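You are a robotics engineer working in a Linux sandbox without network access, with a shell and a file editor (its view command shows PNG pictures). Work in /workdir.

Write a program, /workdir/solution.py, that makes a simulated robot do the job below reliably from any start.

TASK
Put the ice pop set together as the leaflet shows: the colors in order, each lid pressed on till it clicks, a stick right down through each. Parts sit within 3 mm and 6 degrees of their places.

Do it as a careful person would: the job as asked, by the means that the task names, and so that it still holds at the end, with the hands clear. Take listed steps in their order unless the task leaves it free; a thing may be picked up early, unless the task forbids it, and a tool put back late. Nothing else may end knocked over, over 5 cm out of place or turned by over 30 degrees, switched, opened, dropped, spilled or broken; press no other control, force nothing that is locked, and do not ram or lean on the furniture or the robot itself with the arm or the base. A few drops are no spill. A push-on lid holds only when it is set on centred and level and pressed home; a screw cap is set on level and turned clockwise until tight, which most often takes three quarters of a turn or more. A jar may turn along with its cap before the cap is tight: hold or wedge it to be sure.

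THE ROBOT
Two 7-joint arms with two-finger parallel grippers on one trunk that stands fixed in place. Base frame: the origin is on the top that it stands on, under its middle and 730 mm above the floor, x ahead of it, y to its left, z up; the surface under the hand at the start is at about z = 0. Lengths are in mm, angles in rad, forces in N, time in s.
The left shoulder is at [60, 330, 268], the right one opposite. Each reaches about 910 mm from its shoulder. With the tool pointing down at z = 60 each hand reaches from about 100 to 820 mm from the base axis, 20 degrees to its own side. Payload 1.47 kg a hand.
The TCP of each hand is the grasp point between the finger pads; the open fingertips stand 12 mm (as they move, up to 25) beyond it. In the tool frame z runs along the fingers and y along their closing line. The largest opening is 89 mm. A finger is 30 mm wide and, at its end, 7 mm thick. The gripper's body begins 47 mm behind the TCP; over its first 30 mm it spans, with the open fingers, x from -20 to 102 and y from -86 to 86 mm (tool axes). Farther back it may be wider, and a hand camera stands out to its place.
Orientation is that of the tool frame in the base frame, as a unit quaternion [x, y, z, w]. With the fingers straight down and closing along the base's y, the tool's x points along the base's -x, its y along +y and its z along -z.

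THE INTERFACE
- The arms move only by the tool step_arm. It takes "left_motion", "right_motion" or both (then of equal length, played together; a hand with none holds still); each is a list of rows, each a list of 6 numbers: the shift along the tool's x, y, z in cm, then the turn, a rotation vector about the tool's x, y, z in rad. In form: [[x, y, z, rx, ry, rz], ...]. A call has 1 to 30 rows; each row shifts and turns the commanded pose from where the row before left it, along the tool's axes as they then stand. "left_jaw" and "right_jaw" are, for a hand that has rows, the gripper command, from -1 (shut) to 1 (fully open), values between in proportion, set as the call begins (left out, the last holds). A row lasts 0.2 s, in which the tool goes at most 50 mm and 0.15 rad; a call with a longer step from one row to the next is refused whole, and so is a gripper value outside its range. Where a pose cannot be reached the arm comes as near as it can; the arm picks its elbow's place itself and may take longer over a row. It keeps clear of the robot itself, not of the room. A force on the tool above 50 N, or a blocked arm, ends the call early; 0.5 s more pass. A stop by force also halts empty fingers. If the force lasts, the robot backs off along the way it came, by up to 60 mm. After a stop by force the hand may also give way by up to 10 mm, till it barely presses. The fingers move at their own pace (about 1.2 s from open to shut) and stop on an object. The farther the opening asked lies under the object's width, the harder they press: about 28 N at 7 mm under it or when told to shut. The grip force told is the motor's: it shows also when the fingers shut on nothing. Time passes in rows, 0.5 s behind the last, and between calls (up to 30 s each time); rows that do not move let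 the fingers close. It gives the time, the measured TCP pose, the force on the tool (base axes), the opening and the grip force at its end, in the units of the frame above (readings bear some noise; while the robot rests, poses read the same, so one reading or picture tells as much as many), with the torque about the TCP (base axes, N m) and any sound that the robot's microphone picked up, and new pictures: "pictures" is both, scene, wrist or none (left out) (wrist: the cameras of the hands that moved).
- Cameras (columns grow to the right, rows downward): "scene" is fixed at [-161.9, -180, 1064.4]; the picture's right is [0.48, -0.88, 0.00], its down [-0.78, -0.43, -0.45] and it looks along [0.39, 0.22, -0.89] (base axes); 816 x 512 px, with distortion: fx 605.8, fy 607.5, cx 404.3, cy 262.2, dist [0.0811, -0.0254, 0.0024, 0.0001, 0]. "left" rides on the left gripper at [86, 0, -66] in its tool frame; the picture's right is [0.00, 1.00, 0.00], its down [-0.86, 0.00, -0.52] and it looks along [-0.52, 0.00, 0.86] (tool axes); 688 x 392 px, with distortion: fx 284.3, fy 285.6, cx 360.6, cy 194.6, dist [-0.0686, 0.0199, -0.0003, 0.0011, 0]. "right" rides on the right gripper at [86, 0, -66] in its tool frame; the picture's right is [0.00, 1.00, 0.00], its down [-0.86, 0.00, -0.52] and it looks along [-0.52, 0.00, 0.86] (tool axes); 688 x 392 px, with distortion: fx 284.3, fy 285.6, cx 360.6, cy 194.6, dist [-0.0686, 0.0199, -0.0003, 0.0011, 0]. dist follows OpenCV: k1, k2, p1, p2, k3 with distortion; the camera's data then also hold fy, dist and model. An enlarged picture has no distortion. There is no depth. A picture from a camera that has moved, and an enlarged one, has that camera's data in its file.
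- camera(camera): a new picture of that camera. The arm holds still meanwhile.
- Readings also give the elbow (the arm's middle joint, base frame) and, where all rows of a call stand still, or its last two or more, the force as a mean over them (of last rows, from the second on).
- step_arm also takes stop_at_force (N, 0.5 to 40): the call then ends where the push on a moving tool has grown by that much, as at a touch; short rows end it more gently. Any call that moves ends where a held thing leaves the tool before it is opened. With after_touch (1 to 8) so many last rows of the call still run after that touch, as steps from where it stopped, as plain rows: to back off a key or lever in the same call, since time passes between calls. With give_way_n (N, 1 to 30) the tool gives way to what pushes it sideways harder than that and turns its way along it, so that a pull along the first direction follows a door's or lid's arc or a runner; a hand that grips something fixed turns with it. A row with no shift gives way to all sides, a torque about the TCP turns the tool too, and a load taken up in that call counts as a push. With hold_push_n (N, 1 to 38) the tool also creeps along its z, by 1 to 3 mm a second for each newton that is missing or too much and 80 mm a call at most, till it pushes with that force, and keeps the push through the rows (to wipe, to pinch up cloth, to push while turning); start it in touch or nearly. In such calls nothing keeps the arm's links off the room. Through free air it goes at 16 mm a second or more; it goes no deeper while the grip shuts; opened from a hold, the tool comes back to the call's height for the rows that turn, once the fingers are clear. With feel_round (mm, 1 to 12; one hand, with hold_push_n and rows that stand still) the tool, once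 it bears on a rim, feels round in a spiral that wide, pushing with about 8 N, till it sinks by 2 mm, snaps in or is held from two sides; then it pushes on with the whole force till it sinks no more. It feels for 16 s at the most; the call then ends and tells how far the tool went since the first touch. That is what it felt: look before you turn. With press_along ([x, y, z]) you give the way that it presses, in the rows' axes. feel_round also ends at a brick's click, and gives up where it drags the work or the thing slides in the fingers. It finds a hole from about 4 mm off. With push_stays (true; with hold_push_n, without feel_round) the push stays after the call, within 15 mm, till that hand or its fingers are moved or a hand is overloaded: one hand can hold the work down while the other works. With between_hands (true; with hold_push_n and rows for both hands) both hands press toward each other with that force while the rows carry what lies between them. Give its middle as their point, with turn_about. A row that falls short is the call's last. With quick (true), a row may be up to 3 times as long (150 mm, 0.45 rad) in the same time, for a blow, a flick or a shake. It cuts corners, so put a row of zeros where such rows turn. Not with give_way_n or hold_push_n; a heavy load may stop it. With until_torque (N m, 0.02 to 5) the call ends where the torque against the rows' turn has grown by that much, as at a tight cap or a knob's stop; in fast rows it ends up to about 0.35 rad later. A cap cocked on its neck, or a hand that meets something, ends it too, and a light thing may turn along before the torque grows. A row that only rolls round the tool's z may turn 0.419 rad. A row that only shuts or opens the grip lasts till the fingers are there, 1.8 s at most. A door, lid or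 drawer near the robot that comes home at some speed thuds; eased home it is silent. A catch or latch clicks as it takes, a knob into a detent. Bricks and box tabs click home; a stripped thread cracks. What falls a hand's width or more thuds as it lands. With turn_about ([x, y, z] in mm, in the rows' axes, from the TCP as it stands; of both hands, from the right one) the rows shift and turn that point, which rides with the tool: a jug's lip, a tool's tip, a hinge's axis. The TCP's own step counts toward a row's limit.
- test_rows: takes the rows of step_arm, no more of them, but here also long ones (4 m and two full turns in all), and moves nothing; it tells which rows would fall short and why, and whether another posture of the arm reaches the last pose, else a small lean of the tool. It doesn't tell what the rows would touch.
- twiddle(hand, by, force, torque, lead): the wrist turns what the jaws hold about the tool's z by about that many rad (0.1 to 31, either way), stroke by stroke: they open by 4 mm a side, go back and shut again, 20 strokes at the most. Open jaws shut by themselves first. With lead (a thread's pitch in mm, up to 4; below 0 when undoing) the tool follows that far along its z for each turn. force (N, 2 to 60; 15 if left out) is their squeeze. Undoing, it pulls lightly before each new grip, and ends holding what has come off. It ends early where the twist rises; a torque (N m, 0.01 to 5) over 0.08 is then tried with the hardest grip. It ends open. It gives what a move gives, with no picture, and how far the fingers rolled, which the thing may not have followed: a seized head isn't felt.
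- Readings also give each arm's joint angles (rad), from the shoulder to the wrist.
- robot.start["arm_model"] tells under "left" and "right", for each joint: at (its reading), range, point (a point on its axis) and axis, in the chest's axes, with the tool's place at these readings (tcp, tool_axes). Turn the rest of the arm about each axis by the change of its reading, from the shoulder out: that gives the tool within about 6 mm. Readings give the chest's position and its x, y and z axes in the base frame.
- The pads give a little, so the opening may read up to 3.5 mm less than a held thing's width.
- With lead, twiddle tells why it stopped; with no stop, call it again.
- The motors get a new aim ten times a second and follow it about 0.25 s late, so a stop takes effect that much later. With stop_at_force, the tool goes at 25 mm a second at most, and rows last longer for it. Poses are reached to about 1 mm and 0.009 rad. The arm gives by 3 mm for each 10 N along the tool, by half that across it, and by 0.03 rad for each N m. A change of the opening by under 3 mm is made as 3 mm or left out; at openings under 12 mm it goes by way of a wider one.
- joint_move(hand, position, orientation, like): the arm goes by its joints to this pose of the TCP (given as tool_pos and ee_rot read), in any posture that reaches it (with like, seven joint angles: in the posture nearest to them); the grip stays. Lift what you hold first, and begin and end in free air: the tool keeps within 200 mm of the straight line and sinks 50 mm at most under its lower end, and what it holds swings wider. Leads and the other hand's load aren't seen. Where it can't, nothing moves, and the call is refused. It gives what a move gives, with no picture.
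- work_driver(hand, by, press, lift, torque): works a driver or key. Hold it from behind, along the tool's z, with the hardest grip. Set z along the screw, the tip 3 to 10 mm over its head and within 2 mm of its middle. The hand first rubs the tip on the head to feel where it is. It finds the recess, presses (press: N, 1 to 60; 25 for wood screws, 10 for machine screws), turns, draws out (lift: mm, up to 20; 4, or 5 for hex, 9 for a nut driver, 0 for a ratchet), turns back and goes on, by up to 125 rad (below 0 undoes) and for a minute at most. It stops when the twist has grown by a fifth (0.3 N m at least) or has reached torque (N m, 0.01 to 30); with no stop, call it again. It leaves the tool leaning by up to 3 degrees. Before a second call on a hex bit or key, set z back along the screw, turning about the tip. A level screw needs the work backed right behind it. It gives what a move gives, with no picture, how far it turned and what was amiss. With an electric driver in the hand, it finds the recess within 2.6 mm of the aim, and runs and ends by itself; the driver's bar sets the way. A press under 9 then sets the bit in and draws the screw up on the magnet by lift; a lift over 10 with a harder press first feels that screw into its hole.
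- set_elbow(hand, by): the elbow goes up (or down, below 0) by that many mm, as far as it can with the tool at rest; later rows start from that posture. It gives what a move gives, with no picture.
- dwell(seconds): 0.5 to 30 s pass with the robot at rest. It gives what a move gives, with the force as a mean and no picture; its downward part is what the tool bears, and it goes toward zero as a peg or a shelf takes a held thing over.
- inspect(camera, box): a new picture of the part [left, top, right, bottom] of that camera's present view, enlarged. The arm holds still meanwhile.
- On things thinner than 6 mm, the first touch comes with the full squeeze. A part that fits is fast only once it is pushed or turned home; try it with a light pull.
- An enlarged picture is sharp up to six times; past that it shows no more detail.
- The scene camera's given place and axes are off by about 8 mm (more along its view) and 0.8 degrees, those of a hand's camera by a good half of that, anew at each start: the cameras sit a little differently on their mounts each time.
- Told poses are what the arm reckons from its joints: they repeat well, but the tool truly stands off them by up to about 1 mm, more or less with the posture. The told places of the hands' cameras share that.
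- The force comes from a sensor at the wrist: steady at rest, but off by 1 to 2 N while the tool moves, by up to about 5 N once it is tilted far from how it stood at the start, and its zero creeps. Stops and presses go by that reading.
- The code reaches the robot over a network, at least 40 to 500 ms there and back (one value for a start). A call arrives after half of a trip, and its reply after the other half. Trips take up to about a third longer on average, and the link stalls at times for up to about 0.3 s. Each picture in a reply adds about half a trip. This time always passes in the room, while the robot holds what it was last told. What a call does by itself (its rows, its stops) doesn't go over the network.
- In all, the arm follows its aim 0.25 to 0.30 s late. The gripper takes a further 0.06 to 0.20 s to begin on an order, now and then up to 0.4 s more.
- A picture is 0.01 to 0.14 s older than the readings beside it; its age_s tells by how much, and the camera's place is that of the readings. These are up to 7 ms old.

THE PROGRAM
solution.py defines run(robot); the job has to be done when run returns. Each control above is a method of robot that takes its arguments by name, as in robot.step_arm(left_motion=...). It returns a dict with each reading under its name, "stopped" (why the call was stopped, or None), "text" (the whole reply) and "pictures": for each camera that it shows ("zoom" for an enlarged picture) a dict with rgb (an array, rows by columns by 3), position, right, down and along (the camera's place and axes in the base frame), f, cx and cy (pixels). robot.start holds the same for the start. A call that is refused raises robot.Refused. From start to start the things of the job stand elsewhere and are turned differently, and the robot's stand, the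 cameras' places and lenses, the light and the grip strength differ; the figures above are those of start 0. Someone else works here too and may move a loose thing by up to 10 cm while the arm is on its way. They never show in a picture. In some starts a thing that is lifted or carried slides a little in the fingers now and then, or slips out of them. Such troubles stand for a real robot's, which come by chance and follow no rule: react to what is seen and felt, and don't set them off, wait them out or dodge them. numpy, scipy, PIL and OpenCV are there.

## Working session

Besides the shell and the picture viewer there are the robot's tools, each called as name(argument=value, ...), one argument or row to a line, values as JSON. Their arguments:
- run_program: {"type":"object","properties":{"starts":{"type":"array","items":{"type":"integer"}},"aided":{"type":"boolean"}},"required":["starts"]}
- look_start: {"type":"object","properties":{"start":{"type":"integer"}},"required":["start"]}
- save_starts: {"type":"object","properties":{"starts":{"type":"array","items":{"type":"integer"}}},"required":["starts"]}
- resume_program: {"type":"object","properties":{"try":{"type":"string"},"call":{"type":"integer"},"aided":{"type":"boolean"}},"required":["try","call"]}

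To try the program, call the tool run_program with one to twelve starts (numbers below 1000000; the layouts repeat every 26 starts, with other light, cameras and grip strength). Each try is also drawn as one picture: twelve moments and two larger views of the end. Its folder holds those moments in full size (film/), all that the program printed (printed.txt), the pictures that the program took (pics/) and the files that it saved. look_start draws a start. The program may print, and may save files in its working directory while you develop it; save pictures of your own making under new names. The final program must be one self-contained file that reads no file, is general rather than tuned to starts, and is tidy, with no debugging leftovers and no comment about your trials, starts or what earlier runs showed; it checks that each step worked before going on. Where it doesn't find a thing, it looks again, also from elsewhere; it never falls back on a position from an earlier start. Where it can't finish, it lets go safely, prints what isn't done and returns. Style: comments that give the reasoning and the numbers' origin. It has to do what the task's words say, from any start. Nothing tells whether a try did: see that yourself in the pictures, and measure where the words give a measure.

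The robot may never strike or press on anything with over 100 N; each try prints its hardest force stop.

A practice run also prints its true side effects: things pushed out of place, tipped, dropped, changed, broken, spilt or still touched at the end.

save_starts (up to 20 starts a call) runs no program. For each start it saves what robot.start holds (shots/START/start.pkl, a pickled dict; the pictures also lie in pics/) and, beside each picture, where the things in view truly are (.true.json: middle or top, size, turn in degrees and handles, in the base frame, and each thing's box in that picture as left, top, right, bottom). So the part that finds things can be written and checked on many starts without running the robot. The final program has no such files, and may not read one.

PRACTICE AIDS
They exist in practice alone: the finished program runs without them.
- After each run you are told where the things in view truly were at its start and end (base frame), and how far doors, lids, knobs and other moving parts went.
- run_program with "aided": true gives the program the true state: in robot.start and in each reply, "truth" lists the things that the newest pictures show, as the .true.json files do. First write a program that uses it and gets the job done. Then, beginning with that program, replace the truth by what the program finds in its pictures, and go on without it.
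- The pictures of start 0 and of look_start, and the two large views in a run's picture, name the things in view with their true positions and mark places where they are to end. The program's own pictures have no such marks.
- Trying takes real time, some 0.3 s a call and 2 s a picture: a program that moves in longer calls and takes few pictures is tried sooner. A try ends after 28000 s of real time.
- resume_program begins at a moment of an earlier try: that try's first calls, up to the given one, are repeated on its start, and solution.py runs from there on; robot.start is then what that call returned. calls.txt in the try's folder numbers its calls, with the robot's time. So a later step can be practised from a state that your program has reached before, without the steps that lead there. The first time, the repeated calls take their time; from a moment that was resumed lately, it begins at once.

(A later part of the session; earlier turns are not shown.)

```bash
cd /workdir; grep -n "" runs/072_start160/log.txt | awk -F: '{print}' | sed -n '/#655/,/#774/p' | cut -c1-260
```

```text
1046:   #655 t=1152.3 joint l [355.5, 457.8, 303.2] F [-0.6, -0.1, -0.5] gap 25.7 q [-0.41, -0.53, 0.0, 2.32, 0.0, 1.36, -0.71]   
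1047:   #656 t=1154.3 joint l [102.4, 620.1, 431.0] F [-0.8, -0.3, -0.6] gap 25.7 q [-1.37, -0.55, -0.03, 1.95, -0.02, 1.74, -0.33]   
1048:   #657 t=1156.5 joint l [-108.9, 470.9, 539.6] F [-0.4, 0.0, -0.6] gap 25.7 q [-2.34, -0.56, -0.05, 1.59, -0.03, 2.11, 0.05]   
1049:   #658 t=1159.3 joint r [370.9, -469.2, 422.9] F [-0.3, -0.3, -0.1] gap 31.7 q [-0.39, -0.41, -0.02, 1.88, -0.01, 1.67, 0.26]   
1050:   #659 t=1161.3 joint r [403.7, -121.8, 278.6] F [-0.1, -0.2, -0.2] gap 31.7 q [0.56, -0.25, -0.01, 2.16, -0.0, 1.24, 0.49]   
1051:   #660 t=1164.0 joint r [87.7, 68.1, 135.4] F [-0.4, -0.3, -0.2] gap 31.7 q [1.43, -0.1, 0.07, 2.44, 0.01, 0.8, 0.71]   
1052:   #662 inspect right [277, 109, 459, 212]
1053:measure green lid share 0.06 pose [68.5, 64.0, 0.1, -0.0, -0.0, 0.0] change [-18.9, -3.9, 0.1, -0.0, 0.0, -0.0]
1054:      fit picture 135
1055:measure green lid share 0.00 pose [87.3, 67.8, -0.0, -0.0, -0.0, 0.0] change [-0.0, 0.0, -0.0, -0.0, -0.0, -0.0]
1056:      fit picture 136
1057:vantage [35.0, 0.0, 50.0] 0.76 40.00
1058:   #663 t=1167.4 joint l [-146.4, 405.0, 540.3] F [-0.6, 0.3, -0.4] gap 25.7 q [-2.69, -0.56, -0.04, 1.58, -0.03, 2.11, 0.05]   
1059:   #664 t=1169.3 joint r [111.8, 92.2, 184.5] F [-0.2, -0.3, -0.4] gap 31.7 q [1.4, -0.09, 0.05, 2.28, 0.0, 0.96, 0.66]   
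1060:   #666 inspect right [294, 132, 438, 214]
1061:measure green lid share 0.07 pose [68.7, 64.1, 0.1, -0.0, -0.0, 0.0] change [-18.6, -3.7, 0.1, -0.0, 0.0, -0.0]
1062:      fit picture 137
1063:measure green lid share 0.00 pose [87.3, 67.8, -0.0, -0.0, -0.0, 0.0] change [0.0, 0.0, -0.0, 0.0, 0.0, -0.0]
1064:      fit picture 138
1065:vantage [0.0, -70.0, 0.0] 0.75 25.42
1066:   #667 t=1172.4 joint r [136.9, 17.9, 135.2] F [-0.4, -0.3, -0.2] gap 31.7 q [1.34, -0.24, 0.01, 2.58, 0.0, 0.8, 0.57]   
1067:   #669 inspect right [183, 110, 364, 213]
1068:measure green lid share 0.01 pose [74.2, 63.5, 0.1, 0.0, -0.0, 0.0] change [-13.1, -4.3, 0.1, 0.0, -0.0, -0.0]
1069:      fit picture 139
1070:measure green lid share 0.00 pose [87.3, 67.8, -0.0, -0.0, -0.0, 0.0] change [0.0, 0.0, -0.0, 0.0, 0.0, -0.0]
1071:      fit picture 140
1072:TROUBLE the green lid is not where it was
1073:   #670 t=1175.4 step_ r [136.6, 18.3, 135.3] F [-0.4, -0.1, -0.1] gap 31.7 q [1.34, -0.24, 0.01, 2.58, 0.0, 0.8, 0.57] {'right_jaw': -0.286036036036036}  
1074:   #671 t=1176.8 step_ r [136.6, 18.3, 135.2] F [-0.3, -0.2, -0.3] gap 31.7 q [1.34, -0.24, 0.01, 2.58, 0.0, 0.8, 0.57]   
1075:   #672 t=1179.2 joint r [415.6, -212.3, 275.8] F [-0.1, -0.3, -0.3] gap 31.7 q [0.3, -0.35, 0.02, 2.25, 0.01, 1.24, 0.37]   
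1076:   #673 t=1182.1 joint r [309.2, -543.7, 419.9] F [-0.2, 0.0, 0.1] gap 31.7 q [-0.69, -0.45, -0.01, 1.92, -0.01, 1.67, 0.2]   
1077:   #674 t=1184.3 joint r [22.3, -546.0, 539.6] F [-0.3, -0.2, -0.1] gap 31.7 q [-1.73, -0.56, -0.01, 1.59, -0.0, 2.11, 0.01]   
1078:   #675 t=1186.8 joint l [12.7, 535.9, 515.6] F [-0.4, -0.3, -0.5] gap 25.7 q [-1.55, -0.6, -0.06, 1.69, -0.13, 2.11, 0.48]   
1079:   #676 t=1188.9 joint l [200.2, 477.4, 492.1] F [-0.5, 0.0, -0.4] gap 25.7 q [-0.52, -0.63, -0.02, 1.8, -0.21, 2.1, 0.85]   
1080:   #677 t=1191.0 joint l [254.0, 298.3, 471.1] F [0.2, 0.4, -0.3] gap 25.7 q [0.59, -0.67, -0.02, 1.9, -0.3, 2.1, 1.26]   
1081:   #678 t=1193.1 joint l [141.8, 156.3, 452.0] F [-0.6, 0.1, -0.6] gap 25.7 q [1.57, -0.72, 0.04, 2.01, -0.37, 2.07, 1.6]   
1082:   #679 t=1195.2 joint l [-35.0, 165.2, 434.7] F [-0.4, 0.2, -0.9] gap 25.7 q [2.61, -0.76, 0.08, 2.12, -0.45, 2.04, 1.98]   
1083:   #680 t=1196.4 joint l [-70.2, 104.6, 375.2] F [-0.3, 0.1, -1.0] gap 25.7 q [2.48, -0.62, 0.06, 2.23, -0.46, 1.77, 1.97]   
1084:   #681 t=1197.7 step_ l [-70.3, 104.5, 374.9] F [-0.4, 0.0, -1.0] gap 9.2 q [2.48, -0.63, 0.06, 2.23, -0.46, 1.76, 1.97] {'left_jaw': -0.7747747747747747}  
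1085:   #683 camera left 
1086:   #684 t=1201.4 joint l [-126.8, 202.6, 535.9] F [-0.2, 0.0, -0.5] gap 9.2 q [2.42, -0.55, 0.06, 1.6, 0.04, 2.09, 1.91]   
1087:   #685 t=1203.5 joint l [82.1, 106.2, 537.3] F [-0.4, -0.1, -0.2] gap 9.2 q [1.39, -0.55, 0.04, 1.6, 0.03, 2.1, 1.44]   
1088:   #686 t=1205.5 joint l [265.7, 243.6, 537.8] F [-0.4, -0.2, -0.5] gap 9.2 q [0.36, -0.55, 0.01, 1.6, 0.01, 2.1, 0.96]   
1089:   #687 t=1207.7 joint l [233.0, 468.3, 539.3] F [-0.3, 0.1, -0.3] gap 9.2 q [-0.68, -0.55, 0.0, 1.59, 0.0, 2.11, 0.49]   
1090:   #688 t=1209.8 joint l [21.0, 546.6, 539.7] F [-0.4, 0.0, -0.5] gap 9.2 q [-1.73, -0.56, -0.01, 1.59, -0.01, 2.11, 0.01]   
1091:   #689 t=1212.4 joint r [268.0, -529.6, 488.9] F [-0.5, -0.5, -0.4] gap 31.7 q [-0.9, -0.43, -0.01, 1.68, 0.17, 1.95, -0.63]   
1092:   #690 t=1214.2 joint r [403.0, -273.8, 433.6] F [-0.4, -0.4, -0.2] gap 31.7 q [-0.1, -0.32, 0.01, 1.79, 0.34, 1.78, -1.27]   
1093:   #691 t=1216.8 joint r [260.7, 16.0, 375.0] F [0.0, -0.6, 0.2] gap 31.7 q [0.71, -0.19, 0.02, 1.89, 0.52, 1.62, -1.9]   
1094:   #692 t=1219.0 step_ r [260.1, 16.7, 375.1] F [-0.1, -0.6, 0.0] gap 9.6 q [0.71, -0.19, 0.02, 1.89, 0.52, 1.62, -1.9] {'right_jaw': -0.7747747747747747}  
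1095:   #694 camera right 
1096:   #695 t=1222.7 joint r [405.4, -275.9, 433.7] F [-0.1, -0.4, 0.3] gap 9.6 q [-0.09, -0.31, 0.0, 1.79, 0.34, 1.78, -1.27]   
1097:   #696 t=1225.2 joint r [269.3, -529.9, 489.0] F [-0.1, 0.1, -0.4] gap 9.6 q [-0.9, -0.44, -0.01, 1.69, 0.17, 1.94, -0.62]   
1098:   #697 t=1227.9 joint r [21.7, -547.0, 539.7] F [-0.1, -0.2, -0.2] gap 9.6 q [-1.72, -0.55, -0.01, 1.59, -0.01, 2.11, 0.01]   
1099:   #698 t=1229.7 joint l [225.2, 499.5, 482.5] F [0.0, 0.0, -0.6] gap 9.2 q [-0.94, -0.58, -0.01, 1.8, 0.15, 2.0, -0.65]   
1100:   #699 t=1231.7 joint l [307.5, 297.2, 427.1] F [-0.4, 0.0, -0.6] gap 9.2 q [-0.16, -0.6, -0.02, 2.02, 0.31, 1.89, -1.32]   
1101:   #700 t=1233.6 joint l [189.3, 105.0, 374.6] F [-0.7, -0.1, -0.2] gap 9.2 q [0.59, -0.63, -0.01, 2.23, 0.48, 1.78, -2.0]   
1102:   #702 camera left 
1103:fits 0.82 [39.7, 55.9, 5.1, 5.4, -1.3, -2.1] 0.81 0.81 [38.7, 53.2, 24.2, -111.0, 35.1, -180.0] 0.84 0.82 [40.0, 56.1, 24.0, 173.2, 0.0, 180.0] 0.71 0.78 [39.4, 55.9, 6.8, 62.8, 3.6, -0.0] 0.81
1104:identify green lid 0.80 0.81 [39.7, 55.9, 5.1, 5.4, -1.3, -2.1]
1105:   #703 t=1240.4 joint l [34.4, 87.1, 275.8] F [-0.3, 0.1, -0.6] gap 9.2 q [1.68, -0.83, 0.0, 2.57, -0.0, 1.4, -2.86]   
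1106:   #705 inspect left [294, 97, 424, 171]
1107:   #706 t=1243.7 joint l [121.3, 56.2, 264.5] F [-0.6, 0.0, -0.4] gap 9.2 q [1.04, -0.53, -0.0, 2.44, 0.37, 1.47, -2.18]   
1108:   #708 inspect left [295, 99, 424, 172]
1109:   #709 t=1249.4 joint l [25.7, 136.6, 264.8] F [-0.6, -0.1, -0.7] gap 9.2 q [2.0, -1.55, 0.03, 2.95, -0.22, 1.38, 0.61]   
1110:   #711 inspect left [296, 98, 424, 171]
1111:   #712 t=1252.9 joint l [70.7, 56.2, 276.3] F [-0.4, -0.5, -0.4] gap 9.2 q [1.47, -0.72, 0.05, 2.51, 0.04, 1.35, 1.5]   
1112:   #714 inspect left [295, 96, 425, 169]
1113:fits 0.85 [39.6, 56.2, 3.0, 1.7, 0.1, -0.2] 0.71 0.79 [39.0, 53.4, 24.9, -103.3, 28.8, -180.0] 0.44 0.81 [39.5, 56.7, 24.6, 96.9, 5.2, -180.0] 0.74 0.80 [39.6, 56.2, 3.0, 58.4, 0.3, 0.1] 0.71
1114:identify green lid 0.84 0.71 [39.6, 56.2, 3.0, 1.7, 0.1, -0.2]
1115:CHECKPOINT 714 green lid t 1254.1 cpu 170
1116:PLAN green lid right tilt -30 width 44.30 cost 95.72 relay [49.2, 62.2, 32.3, 31.7, 30.2, 179.9] [359.6, -84.4, 29.3, 30.0, 30.0, 180.0]
1117:   #715 t=1274.9 step_ r [21.7, -547.0, 539.7] F [-0.1, 0.2, -0.1] gap 60.1 q [-1.72, -0.56, -0.01, 1.59, -0.01, 2.11, 0.01] {'right_jaw': 0.3581081081081081}  
1118:vantage [0.0, 0.0, 0.0] 0.85 28.52
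1119:   #716 t=1277.2 joint l [282.5, 150.7, 319.0] F [-0.4, -0.1, -0.7] gap 9.2 q [0.64, -0.66, 0.02, 2.36, 0.02, 1.45, 1.0]   
1120:   #717 t=1279.1 joint l [349.0, 384.4, 360.0] F [-0.2, -0.1, -0.6] gap 9.2 q [-0.21, -0.62, 0.02, 2.21, 0.01, 1.54, 0.49]   
1121:   #718 t=1281.1 joint l [209.4, 589.7, 400.2] F [-0.3, -0.1, -0.6] gap 9.2 q [-1.02, -0.56, -0.02, 2.06, -0.01, 1.64, 0.01]   
1122:   #719 t=1283.9 joint r [331.7, -536.1, 435.5] F [-0.3, -0.1, 0.0] gap 60.1 q [-0.73, -0.27, 0.0, 1.7, 0.11, 1.86, 0.2]   
1123:   #720 t=1286.7 joint r [441.4, -165.1, 294.1] F [0.2, -0.2, 0.0] gap 60.1 q [0.16, 0.01, 0.11, 1.82, 0.23, 1.59, 0.38]   
1124:   #721 t=1289.5 joint r [112.9, 100.7, 138.3] F [0.2, 0.0, 0.2] gap 60.1 q [1.24, 0.29, 0.04, 1.94, 0.34, 1.34, 0.58]   
1125:   #723 inspect right [291, 116, 441, 200]
1126:measure green lid share 0.80 pose [42.0, 57.1, 2.9, 1.7, 0.1, -0.2] change [2.3, 0.8, -0.1, -0.0, -0.0, -0.0]
1127:      fit picture 141
1128:measure green lid share 0.80 pose [41.7, 56.9, 2.7, 1.7, 0.1, -0.2] change [2.0, 0.6, -0.3, -0.0, -0.0, -0.0]
1129:      fit picture 142
1130:   #724 t=1293.1 joint r [113.7, 102.1, 138.3] F [0.0, -0.1, -0.1] gap 60.1 q [1.24, 0.3, 0.04, 1.93, 0.34, 1.34, 0.57]   
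1131:test_rows every row is in reach
1132:   #726 t=1298.2 step_ r [69.1, 73.1, 59.9] F [0.0, 0.0, 0.2] gap 60.1 q [1.28, 0.33, 0.09, 2.15, 0.39, 1.07, 0.55] {'stop_at_force': 15.0}  
1133:   #727 t=1299.6 step_ r [68.4, 73.9, 61.0] F [0.2, 0.0, -0.2] gap 60.1 q [1.28, 0.33, 0.09, 2.15, 0.39, 1.08, 0.55]   
1134:   #728 inspect right [263, 157, 480, 280]
1135:measure green lid share 0.59 pose [42.2, 57.8, 2.8, 1.7, 0.1, -0.2] change [0.3, 0.7, -0.2, 0.0, -0.0, -0.0]
1136:      fit picture 143
1137:measure green lid share 0.64 pose [42.1, 57.7, 2.7, 1.7, 0.1, -0.2] change [0.1, 0.6, -0.3, 0.0, -0.0, -0.0]
1138:      fit picture 144
1139:   #729 t=1303.0 step_ r [52.3, 63.9, 32.3] F [0.5, 0.2, 0.5] gap 60.1 q [1.29, 0.36, 0.12, 2.21, 0.42, 0.99, 0.54] {'stop_at_force': 5.0}  
1140:   #730 t=1305.2 step_ r [53.7, 65.5, 35.9] F [1.9, -1.3, 7.6] gap 38.0 q [1.28, 0.35, 0.12, 2.21, 0.43, 0.99, 0.53] {'right_jaw': -1.0}  
1141:   #731 t=1307.5 step_ r [53.9, 65.5, 35.9] F [0.2, 0.1, 0.0] gap 60.4 q [1.28, 0.36, 0.12, 2.2, 0.43, 0.99, 0.53] {'right_jaw': 0.3581081081081081}  
1142:TROUBLE the fingers did not shut on the green lid as they should
1143:   #732 t=1308.6 step_ r [53.9, 65.4, 35.9] F [0.3, 0.2, -0.3] gap 60.4 q [1.28, 0.36, 0.12, 2.2, 0.43, 1.0, 0.53] {'right_jaw': 0.36036036036036045}  
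1144:   #733 t=1311.1 step_ r [51.9, 64.0, 132.7] F [0.5, -0.1, -0.1] gap 60.4 q [1.25, 0.15, 0.13, 2.16, 0.4, 1.23, 0.62]   
1145:CHECKPOINT 733 green lid t 1311.1 cpu 183
1146:PLAN green lid right tilt 60 width 16 cost 77.44 relay [53.0, 64.5, 41.0, -148.4, -60.2, -179.8] [436.8, 137.9, 38.0, 75.0, -60.0, 180.0]
1147:   #734 t=1321.8 step_ r [51.8, 64.1, 132.5] F [0.5, -0.1, 0.0] gap 31.7 q [1.26, 0.15, 0.13, 2.16, 0.39, 1.23, 0.63] {'right_jaw': -0.2792792792792792}  
1148:vantage [0.0, 0.0, 0.0] 0.85 26.48
1149:   #735 t=1326.5 joint r [101.8, 29.9, 196.0] F [0.4, 0.4, -0.2] gap 31.7 q [1.1, 0.37, 0.01, 1.84, 0.49, 1.86, -2.68]   
1150:   #736 t=1327.9 joint r [109.8, 99.6, 135.6] F [0.5, 0.5, 0.0] gap 31.7 q [1.14, 0.67, 0.01, 1.55, 0.52, 1.84, -2.66]   
1151:   #738 inspect right [290, 189, 448, 278]
1152:measure green lid share 0.81 pose [36.8, 60.2, 3.0, 1.7, 0.1, -0.2] change [-5.3, 2.5, -0.1, -0.0, -0.0, 0.0]
1153:      fit picture 145
1154:measure green lid share 0.81 pose [36.9, 60.2, 3.1, 1.7, 0.1, -0.2] change [-5.2, 2.5, 0.1, -0.0, 0.0, 0.0]
1155:      fit picture 146
1156:   #739 t=1330.6 joint r [104.5, 102.2, 135.5] F [0.6, 0.2, -0.3] gap 31.7 q [1.15, 0.67, 0.02, 1.55, 0.52, 1.83, -2.65]   
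1157:test_rows right hand would fall short: row 1 (row 1: the arm would meet the robot's body; short by 10.0 mm and 0.0 rad; another posture of the arm reaches the l
1158:TROUBLE the right hand cannot get down to the green lid
1159:   #741 t=1332.0 step_ r [104.5, 102.1, 135.6] F [0.6, 0.1, -0.3] gap 31.7 q [1.15, 0.67, 0.02, 1.56, 0.53, 1.83, -2.65] {'right_jaw': -0.286036036036036}  
1160:   #742 t=1333.3 step_ r [104.5, 102.1, 135.6] F [0.5, 0.0, -0.1] gap 31.7 q [1.15, 0.67, 0.02, 1.56, 0.53, 1.83, -2.65]   
1161:CHECKPOINT 742 green lid t 1333.3 cpu 192
1162:PLAN green lid left tilt -30 width 44.30 cost 105.41 relay [46.4, 66.1, 32.3, 31.7, 30.2, 179.9] [172.9, -70.7, 29.3, -75.0, 30.0, 180.0]
1163:   #743 t=1348.0 step_ l [209.9, 589.4, 400.0] F [-0.7, 0.0, -0.6] gap 60.1 q [-1.02, -0.56, -0.02, 2.06, -0.01, 1.64, 0.01] {'left_jaw': 0.3581081081081081}  
1164:vantage [0.0, 0.0, 0.0] 0.85 28.52
1165:   #744 t=1351.1 joint r [437.6, -164.3, 295.1] F [0.3, -0.4, 0.3] gap 31.7 q [0.18, 0.26, 0.02, 1.57, 0.35, 1.92, -1.76]   
1166:   #745 t=1353.9 joint r [330.7, -531.6, 435.5] F [0.1, -0.2, 0.1] gap 31.7 q [-0.77, -0.15, -0.0, 1.58, 0.18, 2.01, -0.88]   
1167:   #746 t=1356.7 joint r [22.1, -546.9, 540.4] F [0.1, 0.1, 0.0] gap 31.7 q [-1.73, -0.55, -0.01, 1.58, -0.0, 2.11, 0.01]   
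1168:   #747 t=1358.8 joint l [331.6, 282.6, 265.4] F [-0.6, 0.3, -0.8] gap 60.1 q [-0.07, -0.67, -0.0, 2.53, 0.3, 1.36, 0.56]   
1169:   #748 t=1360.8 joint l [109.2, 105.3, 138.0] F [-0.8, -0.4, -0.4] gap 60.1 q [0.87, -0.79, 0.03, 3.0, 0.62, 1.09, 1.1]   
1170:   #750 inspect left [284, 110, 436, 196]
1171:measure green lid share 0.81 pose [36.4, 61.0, 3.0, 1.7, 0.1, -0.2] change [-0.4, 0.8, -0.1, -0.0, -0.0, 0.0]
1172:      fit picture 147
1173:measure green lid share 0.82 pose [36.4, 61.0, 3.0, 1.7, 0.1, -0.2] change [-0.4, 0.8, -0.1, -0.0, -0.0, 0.0]
1174:      fit picture 148
1175:   #751 t=1363.5 joint l [108.8, 106.0, 137.6] F [-0.9, -0.1, -0.5] gap 60.1 q [0.87, -0.79, 0.03, 3.0, 0.62, 1.09, 1.1]   
1176:test_rows every row is in reach
1177:   #753 t=1368.6 step_ l [63.0, 77.3, 61.3] F [-1.1, -0.2, -0.6] gap 60.1 q [1.15, -0.44, 0.16, 3.06, 1.07, 0.66, 0.93] {'stop_at_force': 15.0}  
1178:   #754 inspect left [249, 149, 471, 275]
1179:measure green lid share 0.80 pose [36.8, 61.1, 2.8, 1.7, 0.1, -0.2] change [0.4, 0.1, -0.2, -0.0, 0.0, -0.0]
1180:      fit picture 149
1181:measure green lid share 0.81 pose [36.7, 61.1, 2.8, 1.7, 0.1, -0.2] change [0.3, 0.1, -0.2, -0.0, 0.0, -0.0]
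1182:      fit picture 150
1183:   #755 t=1371.4 step_ l [46.1, 67.1, 32.1] F [-0.9, 0.1, -0.6] gap 60.1 q [1.25, -0.23, 0.2, 3.0, 1.36, 0.53, 0.74] {'stop_at_force': 5.0}  
1184:   #756 t=1373.2 step_ l [46.8, 66.7, 33.9] F [0.9, 0.9, 6.0] gap 40.3 q [1.25, -0.24, 0.19, 3.0, 1.34, 0.54, 0.75] {'left_jaw': -1.0}  
1185:   #757 t=1374.2 step_ l [60.6, 76.8, 56.1] F [-1.1, 0.7, -0.5] gap 18.2 q [1.16, -0.41, 0.16, 3.05, 1.11, 0.64, 0.9]  stopped in row 3 (left hand): the held thing left the tool; the commanded p 
1186:TROUBLE the green lid slipped out of the hand
1187:   #758 t=1376.0 step_ l [60.2, 77.1, 56.2] F [-1.0, -0.2, -0.5] gap 28.1 q [1.16, -0.41, 0.16, 3.05, 1.11, 0.64, 0.9] {'left_jaw': -0.3648648648648649}  
1188:   #759 t=1378.3 step_ l [60.8, 76.9, 138.5] F [-1.0, -0.1, -0.7] gap 28.1 q [1.03, -0.81, 0.17, 3.02, 0.78, 1.01, 1.24]   
1189:CHECKPOINT 759 green lid t 1378.3 cpu 206
1190:PLAN green lid left tilt -30 width 44.30 cost 104.59 relay [46.3, 67.0, 32.3, 31.7, 30.2, 179.9] [407.1, -49.3, 29.3, 105.0, 30.0, 180.0]
1191:   #760 t=1392.9 step_ l [60.8, 77.0, 138.3] F [-1.2, -0.1, -0.5] gap 60.1 q [1.03, -0.81, 0.17, 3.02, 0.78, 1.01, 1.24] {'left_jaw': 0.3581081081081081}  
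1192:vantage [0.0, 0.0, 0.0] 0.85 28.52
1193:   #761 t=1394.2 joint l [108.9, 106.6, 138.3] F [-1.0, -0.2, -0.3] gap 60.1 q [0.86, -0.79, 0.02, 3.0, 0.62, 1.1, 1.1]   
1194:   #763 inspect left [285, 109, 437, 196]
1195:measure green lid share 0.81 pose [31.4, 62.3, 3.0, 1.7, 0.1, -0.2] change [-5.3, 1.4, -0.0, -0.0, -0.0, 0.0]
1196:      fit picture 151
1197:measure green lid share 0.78 pose [31.9, 62.6, 3.4, 1.7, 0.1, -0.2] change [-4.8, 1.6, 0.3, -0.0, 0.0, 0.0]
1198:      fit picture 152
1199:   #764 t=1396.9 joint l [103.6, 107.4, 137.8] F [-0.9, -0.2, -0.4] gap 60.1 q [0.87, -0.82, 0.04, 3.02, 0.62, 1.1, 1.12]   
1200:test_rows left hand would fall short: row 1 (row 1: the arm would meet the robot's body; short by 12.0 mm and 0.0 rad; another posture of the arm reaches the la
1201:TROUBLE the left hand cannot get down to the green lid
1202:   #766 t=1398.3 step_ l [103.7, 107.3, 138.0] F [-0.8, -0.1, -0.5] gap 60.1 q [0.87, -0.82, 0.03, 3.02, 0.62, 1.1, 1.11] {'left_jaw': 0.35360360360360366}  
1203:   #767 t=1399.6 step_ l [103.7, 107.3, 138.0] F [-1.1, -0.2, -0.5] gap 60.1 q [0.87, -0.82, 0.03, 3.02, 0.62, 1.1, 1.11]   
1204:CHECKPOINT 767 green lid t 1399.6 cpu 219
1205:PLAN purple lid right tilt 0 width 16 cost 0.19  [359.2, -224.9, 37.5, -0.0, -0.0, -180.0] [294.2, 57.5, 128.5, 83.2, -0.0, -180.0]
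1206:   #768 t=1401.4 step_ r [22.1, -546.8, 540.4] F [0.0, 0.2, 0.0] gap 31.7 q [-1.73, -0.55, -0.01, 1.58, -0.0, 2.11, 0.01] {'right_jaw': -0.2792792792792792}  
1207:vantage [0.0, 0.0, 0.0] 0.85 25.42
1208:   #769 t=1403.7 joint l [306.9, 231.6, 279.9] F [-0.8, -0.1, -0.6] gap 60.1 q [-0.0, -0.73, 0.02, 2.54, 0.42, 1.44, 0.74]   
1209:   #770 t=1405.6 joint l [266.4, 489.2, 416.4] F [-0.6, 0.0, -1.0] gap 60.1 q [-0.84, -0.65, -0.01, 2.07, 0.2, 1.77, 0.38]   
1210:   #771 t=1407.5 joint l [21.8, 546.6, 540.5] F [-0.6, 0.2, -0.5] gap 60.1 q [-1.73, -0.55, -0.01, 1.58, -0.0, 2.11, 0.01]   
1211:   #772 t=1409.6 joint r [319.1, -548.4, 346.2] F [0.1, 0.1, -0.2] gap 31.7 q [-0.68, -0.47, -0.02, 2.14, -0.01, 1.47, 0.18]   
1212:   #773 t=1411.7 joint r [359.0, -225.3, 134.7] F [-0.2, 0.0, -0.2] gap 31.7 q [0.33, -0.39, 0.0, 2.71, 0.0, 0.82, 0.34]   
1213:   #775 inspect right [276, 108, 460, 212]
1214:measure purple lid share 0.90 pose [360.0, -223.7, 0.0, -0.0, -0.0, -0.0] change [0.8, 1.2, 0.0, -0.0, 0.0, -0.0]
1215:      fit picture 153
1216:   #776 t=1414.3 joint r [360.4, -224.3, 134.3] F [-0.3, -0.1, -0.2] gap 31.7 q [0.33, -0.38, 0.01, 2.7, 0.0, 0.82, 0.34]   
1217:test_rows every row is in reach
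1218:   #778 t=1418.9 step_ r [359.5, -223.6, 55.7] F [-0.1, 0.2, -0.4] gap 31.7 q [0.33, -0.15, 0.02, 2.79, 0.0, 0.5, 0.34] {'stop_at_force': 15.0}  
1219:   #779 inspect right [245, 151, 500, 296]
1220:measure purple lid share 0.91 pose [359.9, -223.6, 0.1, -0.0, -0.0, -0.0] change [-0.1, 0.1, 0.1, 0.0, -0.0, -0.0]
1221:      fit picture 154
1222:   #780 t=1420.9 step_ r [360.2, -223.1, 37.1] F [-0.1, 0.1, -0.2] gap 31.7 q [0.33, -0.07, 0.02, 2.79, 0.0, 0.43, 0.34] {'stop_at_force': 5.0}  
1223:   #781 t=1422.6 step_ r [360.4, -223.1, 37.4] F [-0.1, 0.1, 0.7] gap 15.8 q [0.33, -0.07, 0.02, 2.79, 0.0, 0.43, 0.33] {'right_jaw': -1.0}  
1224:   #782 t=1425.1 step_ r [360.2, -223.6, 137.7] F [-0.1, 0.2, -0.4] gap 15.8 q [0.32, -0.39, 0.02, 2.7, 0.01, 0.83, 0.33]   
1225:vantage [-50.0, 0.0, 0.0] 0.78 29.95
1226:   #783 t=1427.1 joint r [288.4, 8.0, 172.0] F [0.0, 0.1, -0.4] gap 15.8 q [0.92, -0.13, 0.05, 2.36, 0.01, 0.92, -0.49]   
1227:   #785 inspect right [246, 35, 492, 175]
1228:measure purple mold share 0.99 pose [294.9, 54.7, 20.0, -66.8, 0.0, -0.0] change [2.8, -0.5, -0.0, 0.0, -0.0, -0.0]
1229:      fit picture 155
1230:vantage [-50.0, 0.0, 0.0] 0.91 28.35
1231:   #786 t=1429.8 joint r [289.0, 7.1, 172.0] F [-0.1, 0.1, -0.3] gap 15.8 q [0.92, -0.14, 0.05, 2.36, 0.01, 0.92, -0.48]   
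1232:   #788 inspect right [235, 170, 514, 329]
1233:measure purple lid share 0.94 pose [288.7, 6.8, 134.9, 82.6, 0.1, 0.2] change [-0.2, -0.2, 0.3, 0.0, -0.2, -0.1]
1234:      fit picture 156
1235:   #789 t=1432.6 joint r [295.2, 55.0, 172.2] F [0.0, 0.0, -0.2] gap 15.8 q [0.94, 0.0, 0.08, 2.21, -0.0, 0.93, -0.43]   
1236:test_rows every row is in reach
1237:   #791 t=1434.8 step_ r [295.1, 54.7, 151.0] F [-0.1, 0.5, -0.1] gap 15.8 q [0.94, 0.03, 0.09, 2.24, -0.01, 0.87, -0.42] {'stop_at_force': 15.0}  
1238:   #792 t=1436.6 step_ r [295.0, 54.7, 135.3] F [0.1, 0.2, 0.0] gap 15.8 q [0.93, 0.06, 0.09, 2.26, -0.01, 0.82, -0.42] {'stop_at_force': 5.0} stopped in row 5 (right hand): the force on the tool changed by as much as  
1239:   #793 t=1438.5 step_ r [295.1, 55.6, 129.7] F [0.1, 0.3, 0.4] gap 15.8 q [0.93, 0.07, 0.09, 2.26, -0.01, 0.81, -0.42] {'stop_at_force': 5.0} stopped in row 6 (right hand): the force on the tool changed by as much as  
1240:   #794 t=1439.8 step_ r [295.5, 55.5, 129.7] F [0.1, 0.2, 1.0] gap 15.8 q [0.93, 0.07, 0.09, 2.26, -0.01, 0.8, -0.42] {'stop_at_force': 5.0} stopped in row 3 (right hand): the force on the tool changed by as much as  
1241:touch purple lid off [0.4, 0.56, 1.57]
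1242:   #795 t=1441.2 step_ r [294.9, 55.1, 129.7] F [0.2, 0.2, 2.9] gap 15.8 q [0.93, 0.07, 0.09, 2.26, -0.01, 0.8, -0.42]   
1243:   #796 t=1442.5 step_ r [295.8, 56.1, 129.7] F [-0.7, -0.9, 6.2] gap 15.8 q [0.93, 0.07, 0.09, 2.26, -0.01, 0.8, -0.42]   
1244:   #797 t=1443.9 step_ r [295.9, 55.9, 129.6] F [-0.7, -0.2, 7.5] gap 15.8 q [0.93, 0.07, 0.09, 2.26, -0.01, 0.8, -0.42]   
1245:   #798 t=1445.2 step_ r [295.9, 55.8, 129.5] F [-0.3, 0.0, 10.4] gap 15.8 q [0.93, 0.07, 0.09, 2.27, -0.01, 0.79, -0.42]   
1246:   #799 t=1446.5 step_ r [295.9, 55.7, 129.5] F [0.2, 0.3, 11.5] gap 15.8 q [0.93, 0.07, 0.09, 2.27, -0.01, 0.79, -0.42]   
1247:   #800 t=1447.9 step_ r [296.0, 56.3, 129.4] F [-0.4, -0.7, 15.1] gap 15.8 q [0.93, 0.08, 0.09, 2.26, -0.01, 0.8, -0.42]   
1248:   #801 t=1449.3 step_ r [295.9, 56.4, 129.4] F [0.2, -0.6, 16.4] gap 15.8 q [0.93, 0.08, 0.09, 2.26, -0.01, 0.8, -0.42]   
1249:   #802 t=1450.6 step_ r [295.7, 55.5, 128.6] F [0.4, 0.5, 17.2] gap 15.8 q [0.93, 0.07, 0.09, 2.27, -0.01, 0.79, -0.42]   ['heard: snap']
1250:   #803 t=1452.0 step_ r [295.4, 55.0, 128.6] F [1.4, 2.3, 13.4] gap 15.8 q [0.93, 0.07, 0.09, 2.27, -0.01, 0.79, -0.42]   
1251:   #804 t=1453.3 step_ r [295.2, 55.1, 128.7] F [1.7, 1.7, 10.0] gap 15.8 q [0.93, 0.07, 0.1, 2.26, -0.01, 0.8, -0.42]   
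1252:   #805 t=1454.8 step_ r [295.3, 54.9, 128.2] F [1.3, 1.4, 7.5] gap 15.8 q [0.93, 0.07, 0.1, 2.26, -0.0, 0.8, -0.42]   
1253:   #806 t=1456.1 step_ r [295.0, 54.9, 128.3] F [1.0, 0.5, 5.0] gap 15.8 q [0.93, 0.08, 0.1, 2.26, -0.0, 0.81, -0.42]   
1254:   #807 t=1457.5 step_ r [294.9, 55.0, 128.3] F [0.0, -0.3, 2.6] gap 15.8 q [0.93, 0.08, 0.1, 2.26, -0.01, 0.81, -0.42]   
1255:   #808 t=1459.0 step_ r [294.8, 55.2, 128.1] F [-0.1, 0.3, 2.8] gap 25.7 q [0.93, 0.08, 0.1, 2.26, -0.01, 0.81, -0.42] {'right_jaw': -0.4144144144144144}  
1256:   #809 t=1460.9 step_ r [295.1, 53.9, 175.0] F [0.4, 0.4, 0.0] gap 26.1 q [0.92, -0.0, 0.1, 2.2, 0.0, 0.94, -0.43]   
1257:   #810 inspect right [258, 131, 482, 258]
1258:measure purple lid share 0.94 pose [295.8, 54.2, 91.1, 82.6, 0.0, 0.0] change [-0.2, -1.2, 0.1, -0.0, -0.0, 0.0]
1259:      fit picture 157
1260:placed purple lid off seat [0.8, 0.6, 0.0, 149.4, 0.0, -0.0] in tray [101.8, 1.0, 91.0, 179.6, 0.0, 0.0]
1261:CHECKPOINT 810 purple lid t 1460.9 cpu 221
1262:Traceback (most recent call last):
1263:  File "solution.py", line 2626, in run
1264:    w.assemble(); w.withdraw()
1265:    ~~~~~~~~~~^^
1266:  File "solution.py", line 2472, in assemble
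1267:    part, plan = self.next_move(to_do)
1268:                 ~~~~~~~~~~~~~~^^^^^^^
1269:  File "solution.py", line 2410, in next_move
1270:    raise Blocked(f"no hand can take the {parts[0].name} to its place")
1271:<run_path>.Blocked: no hand can take the green lid to its place
1272:
```

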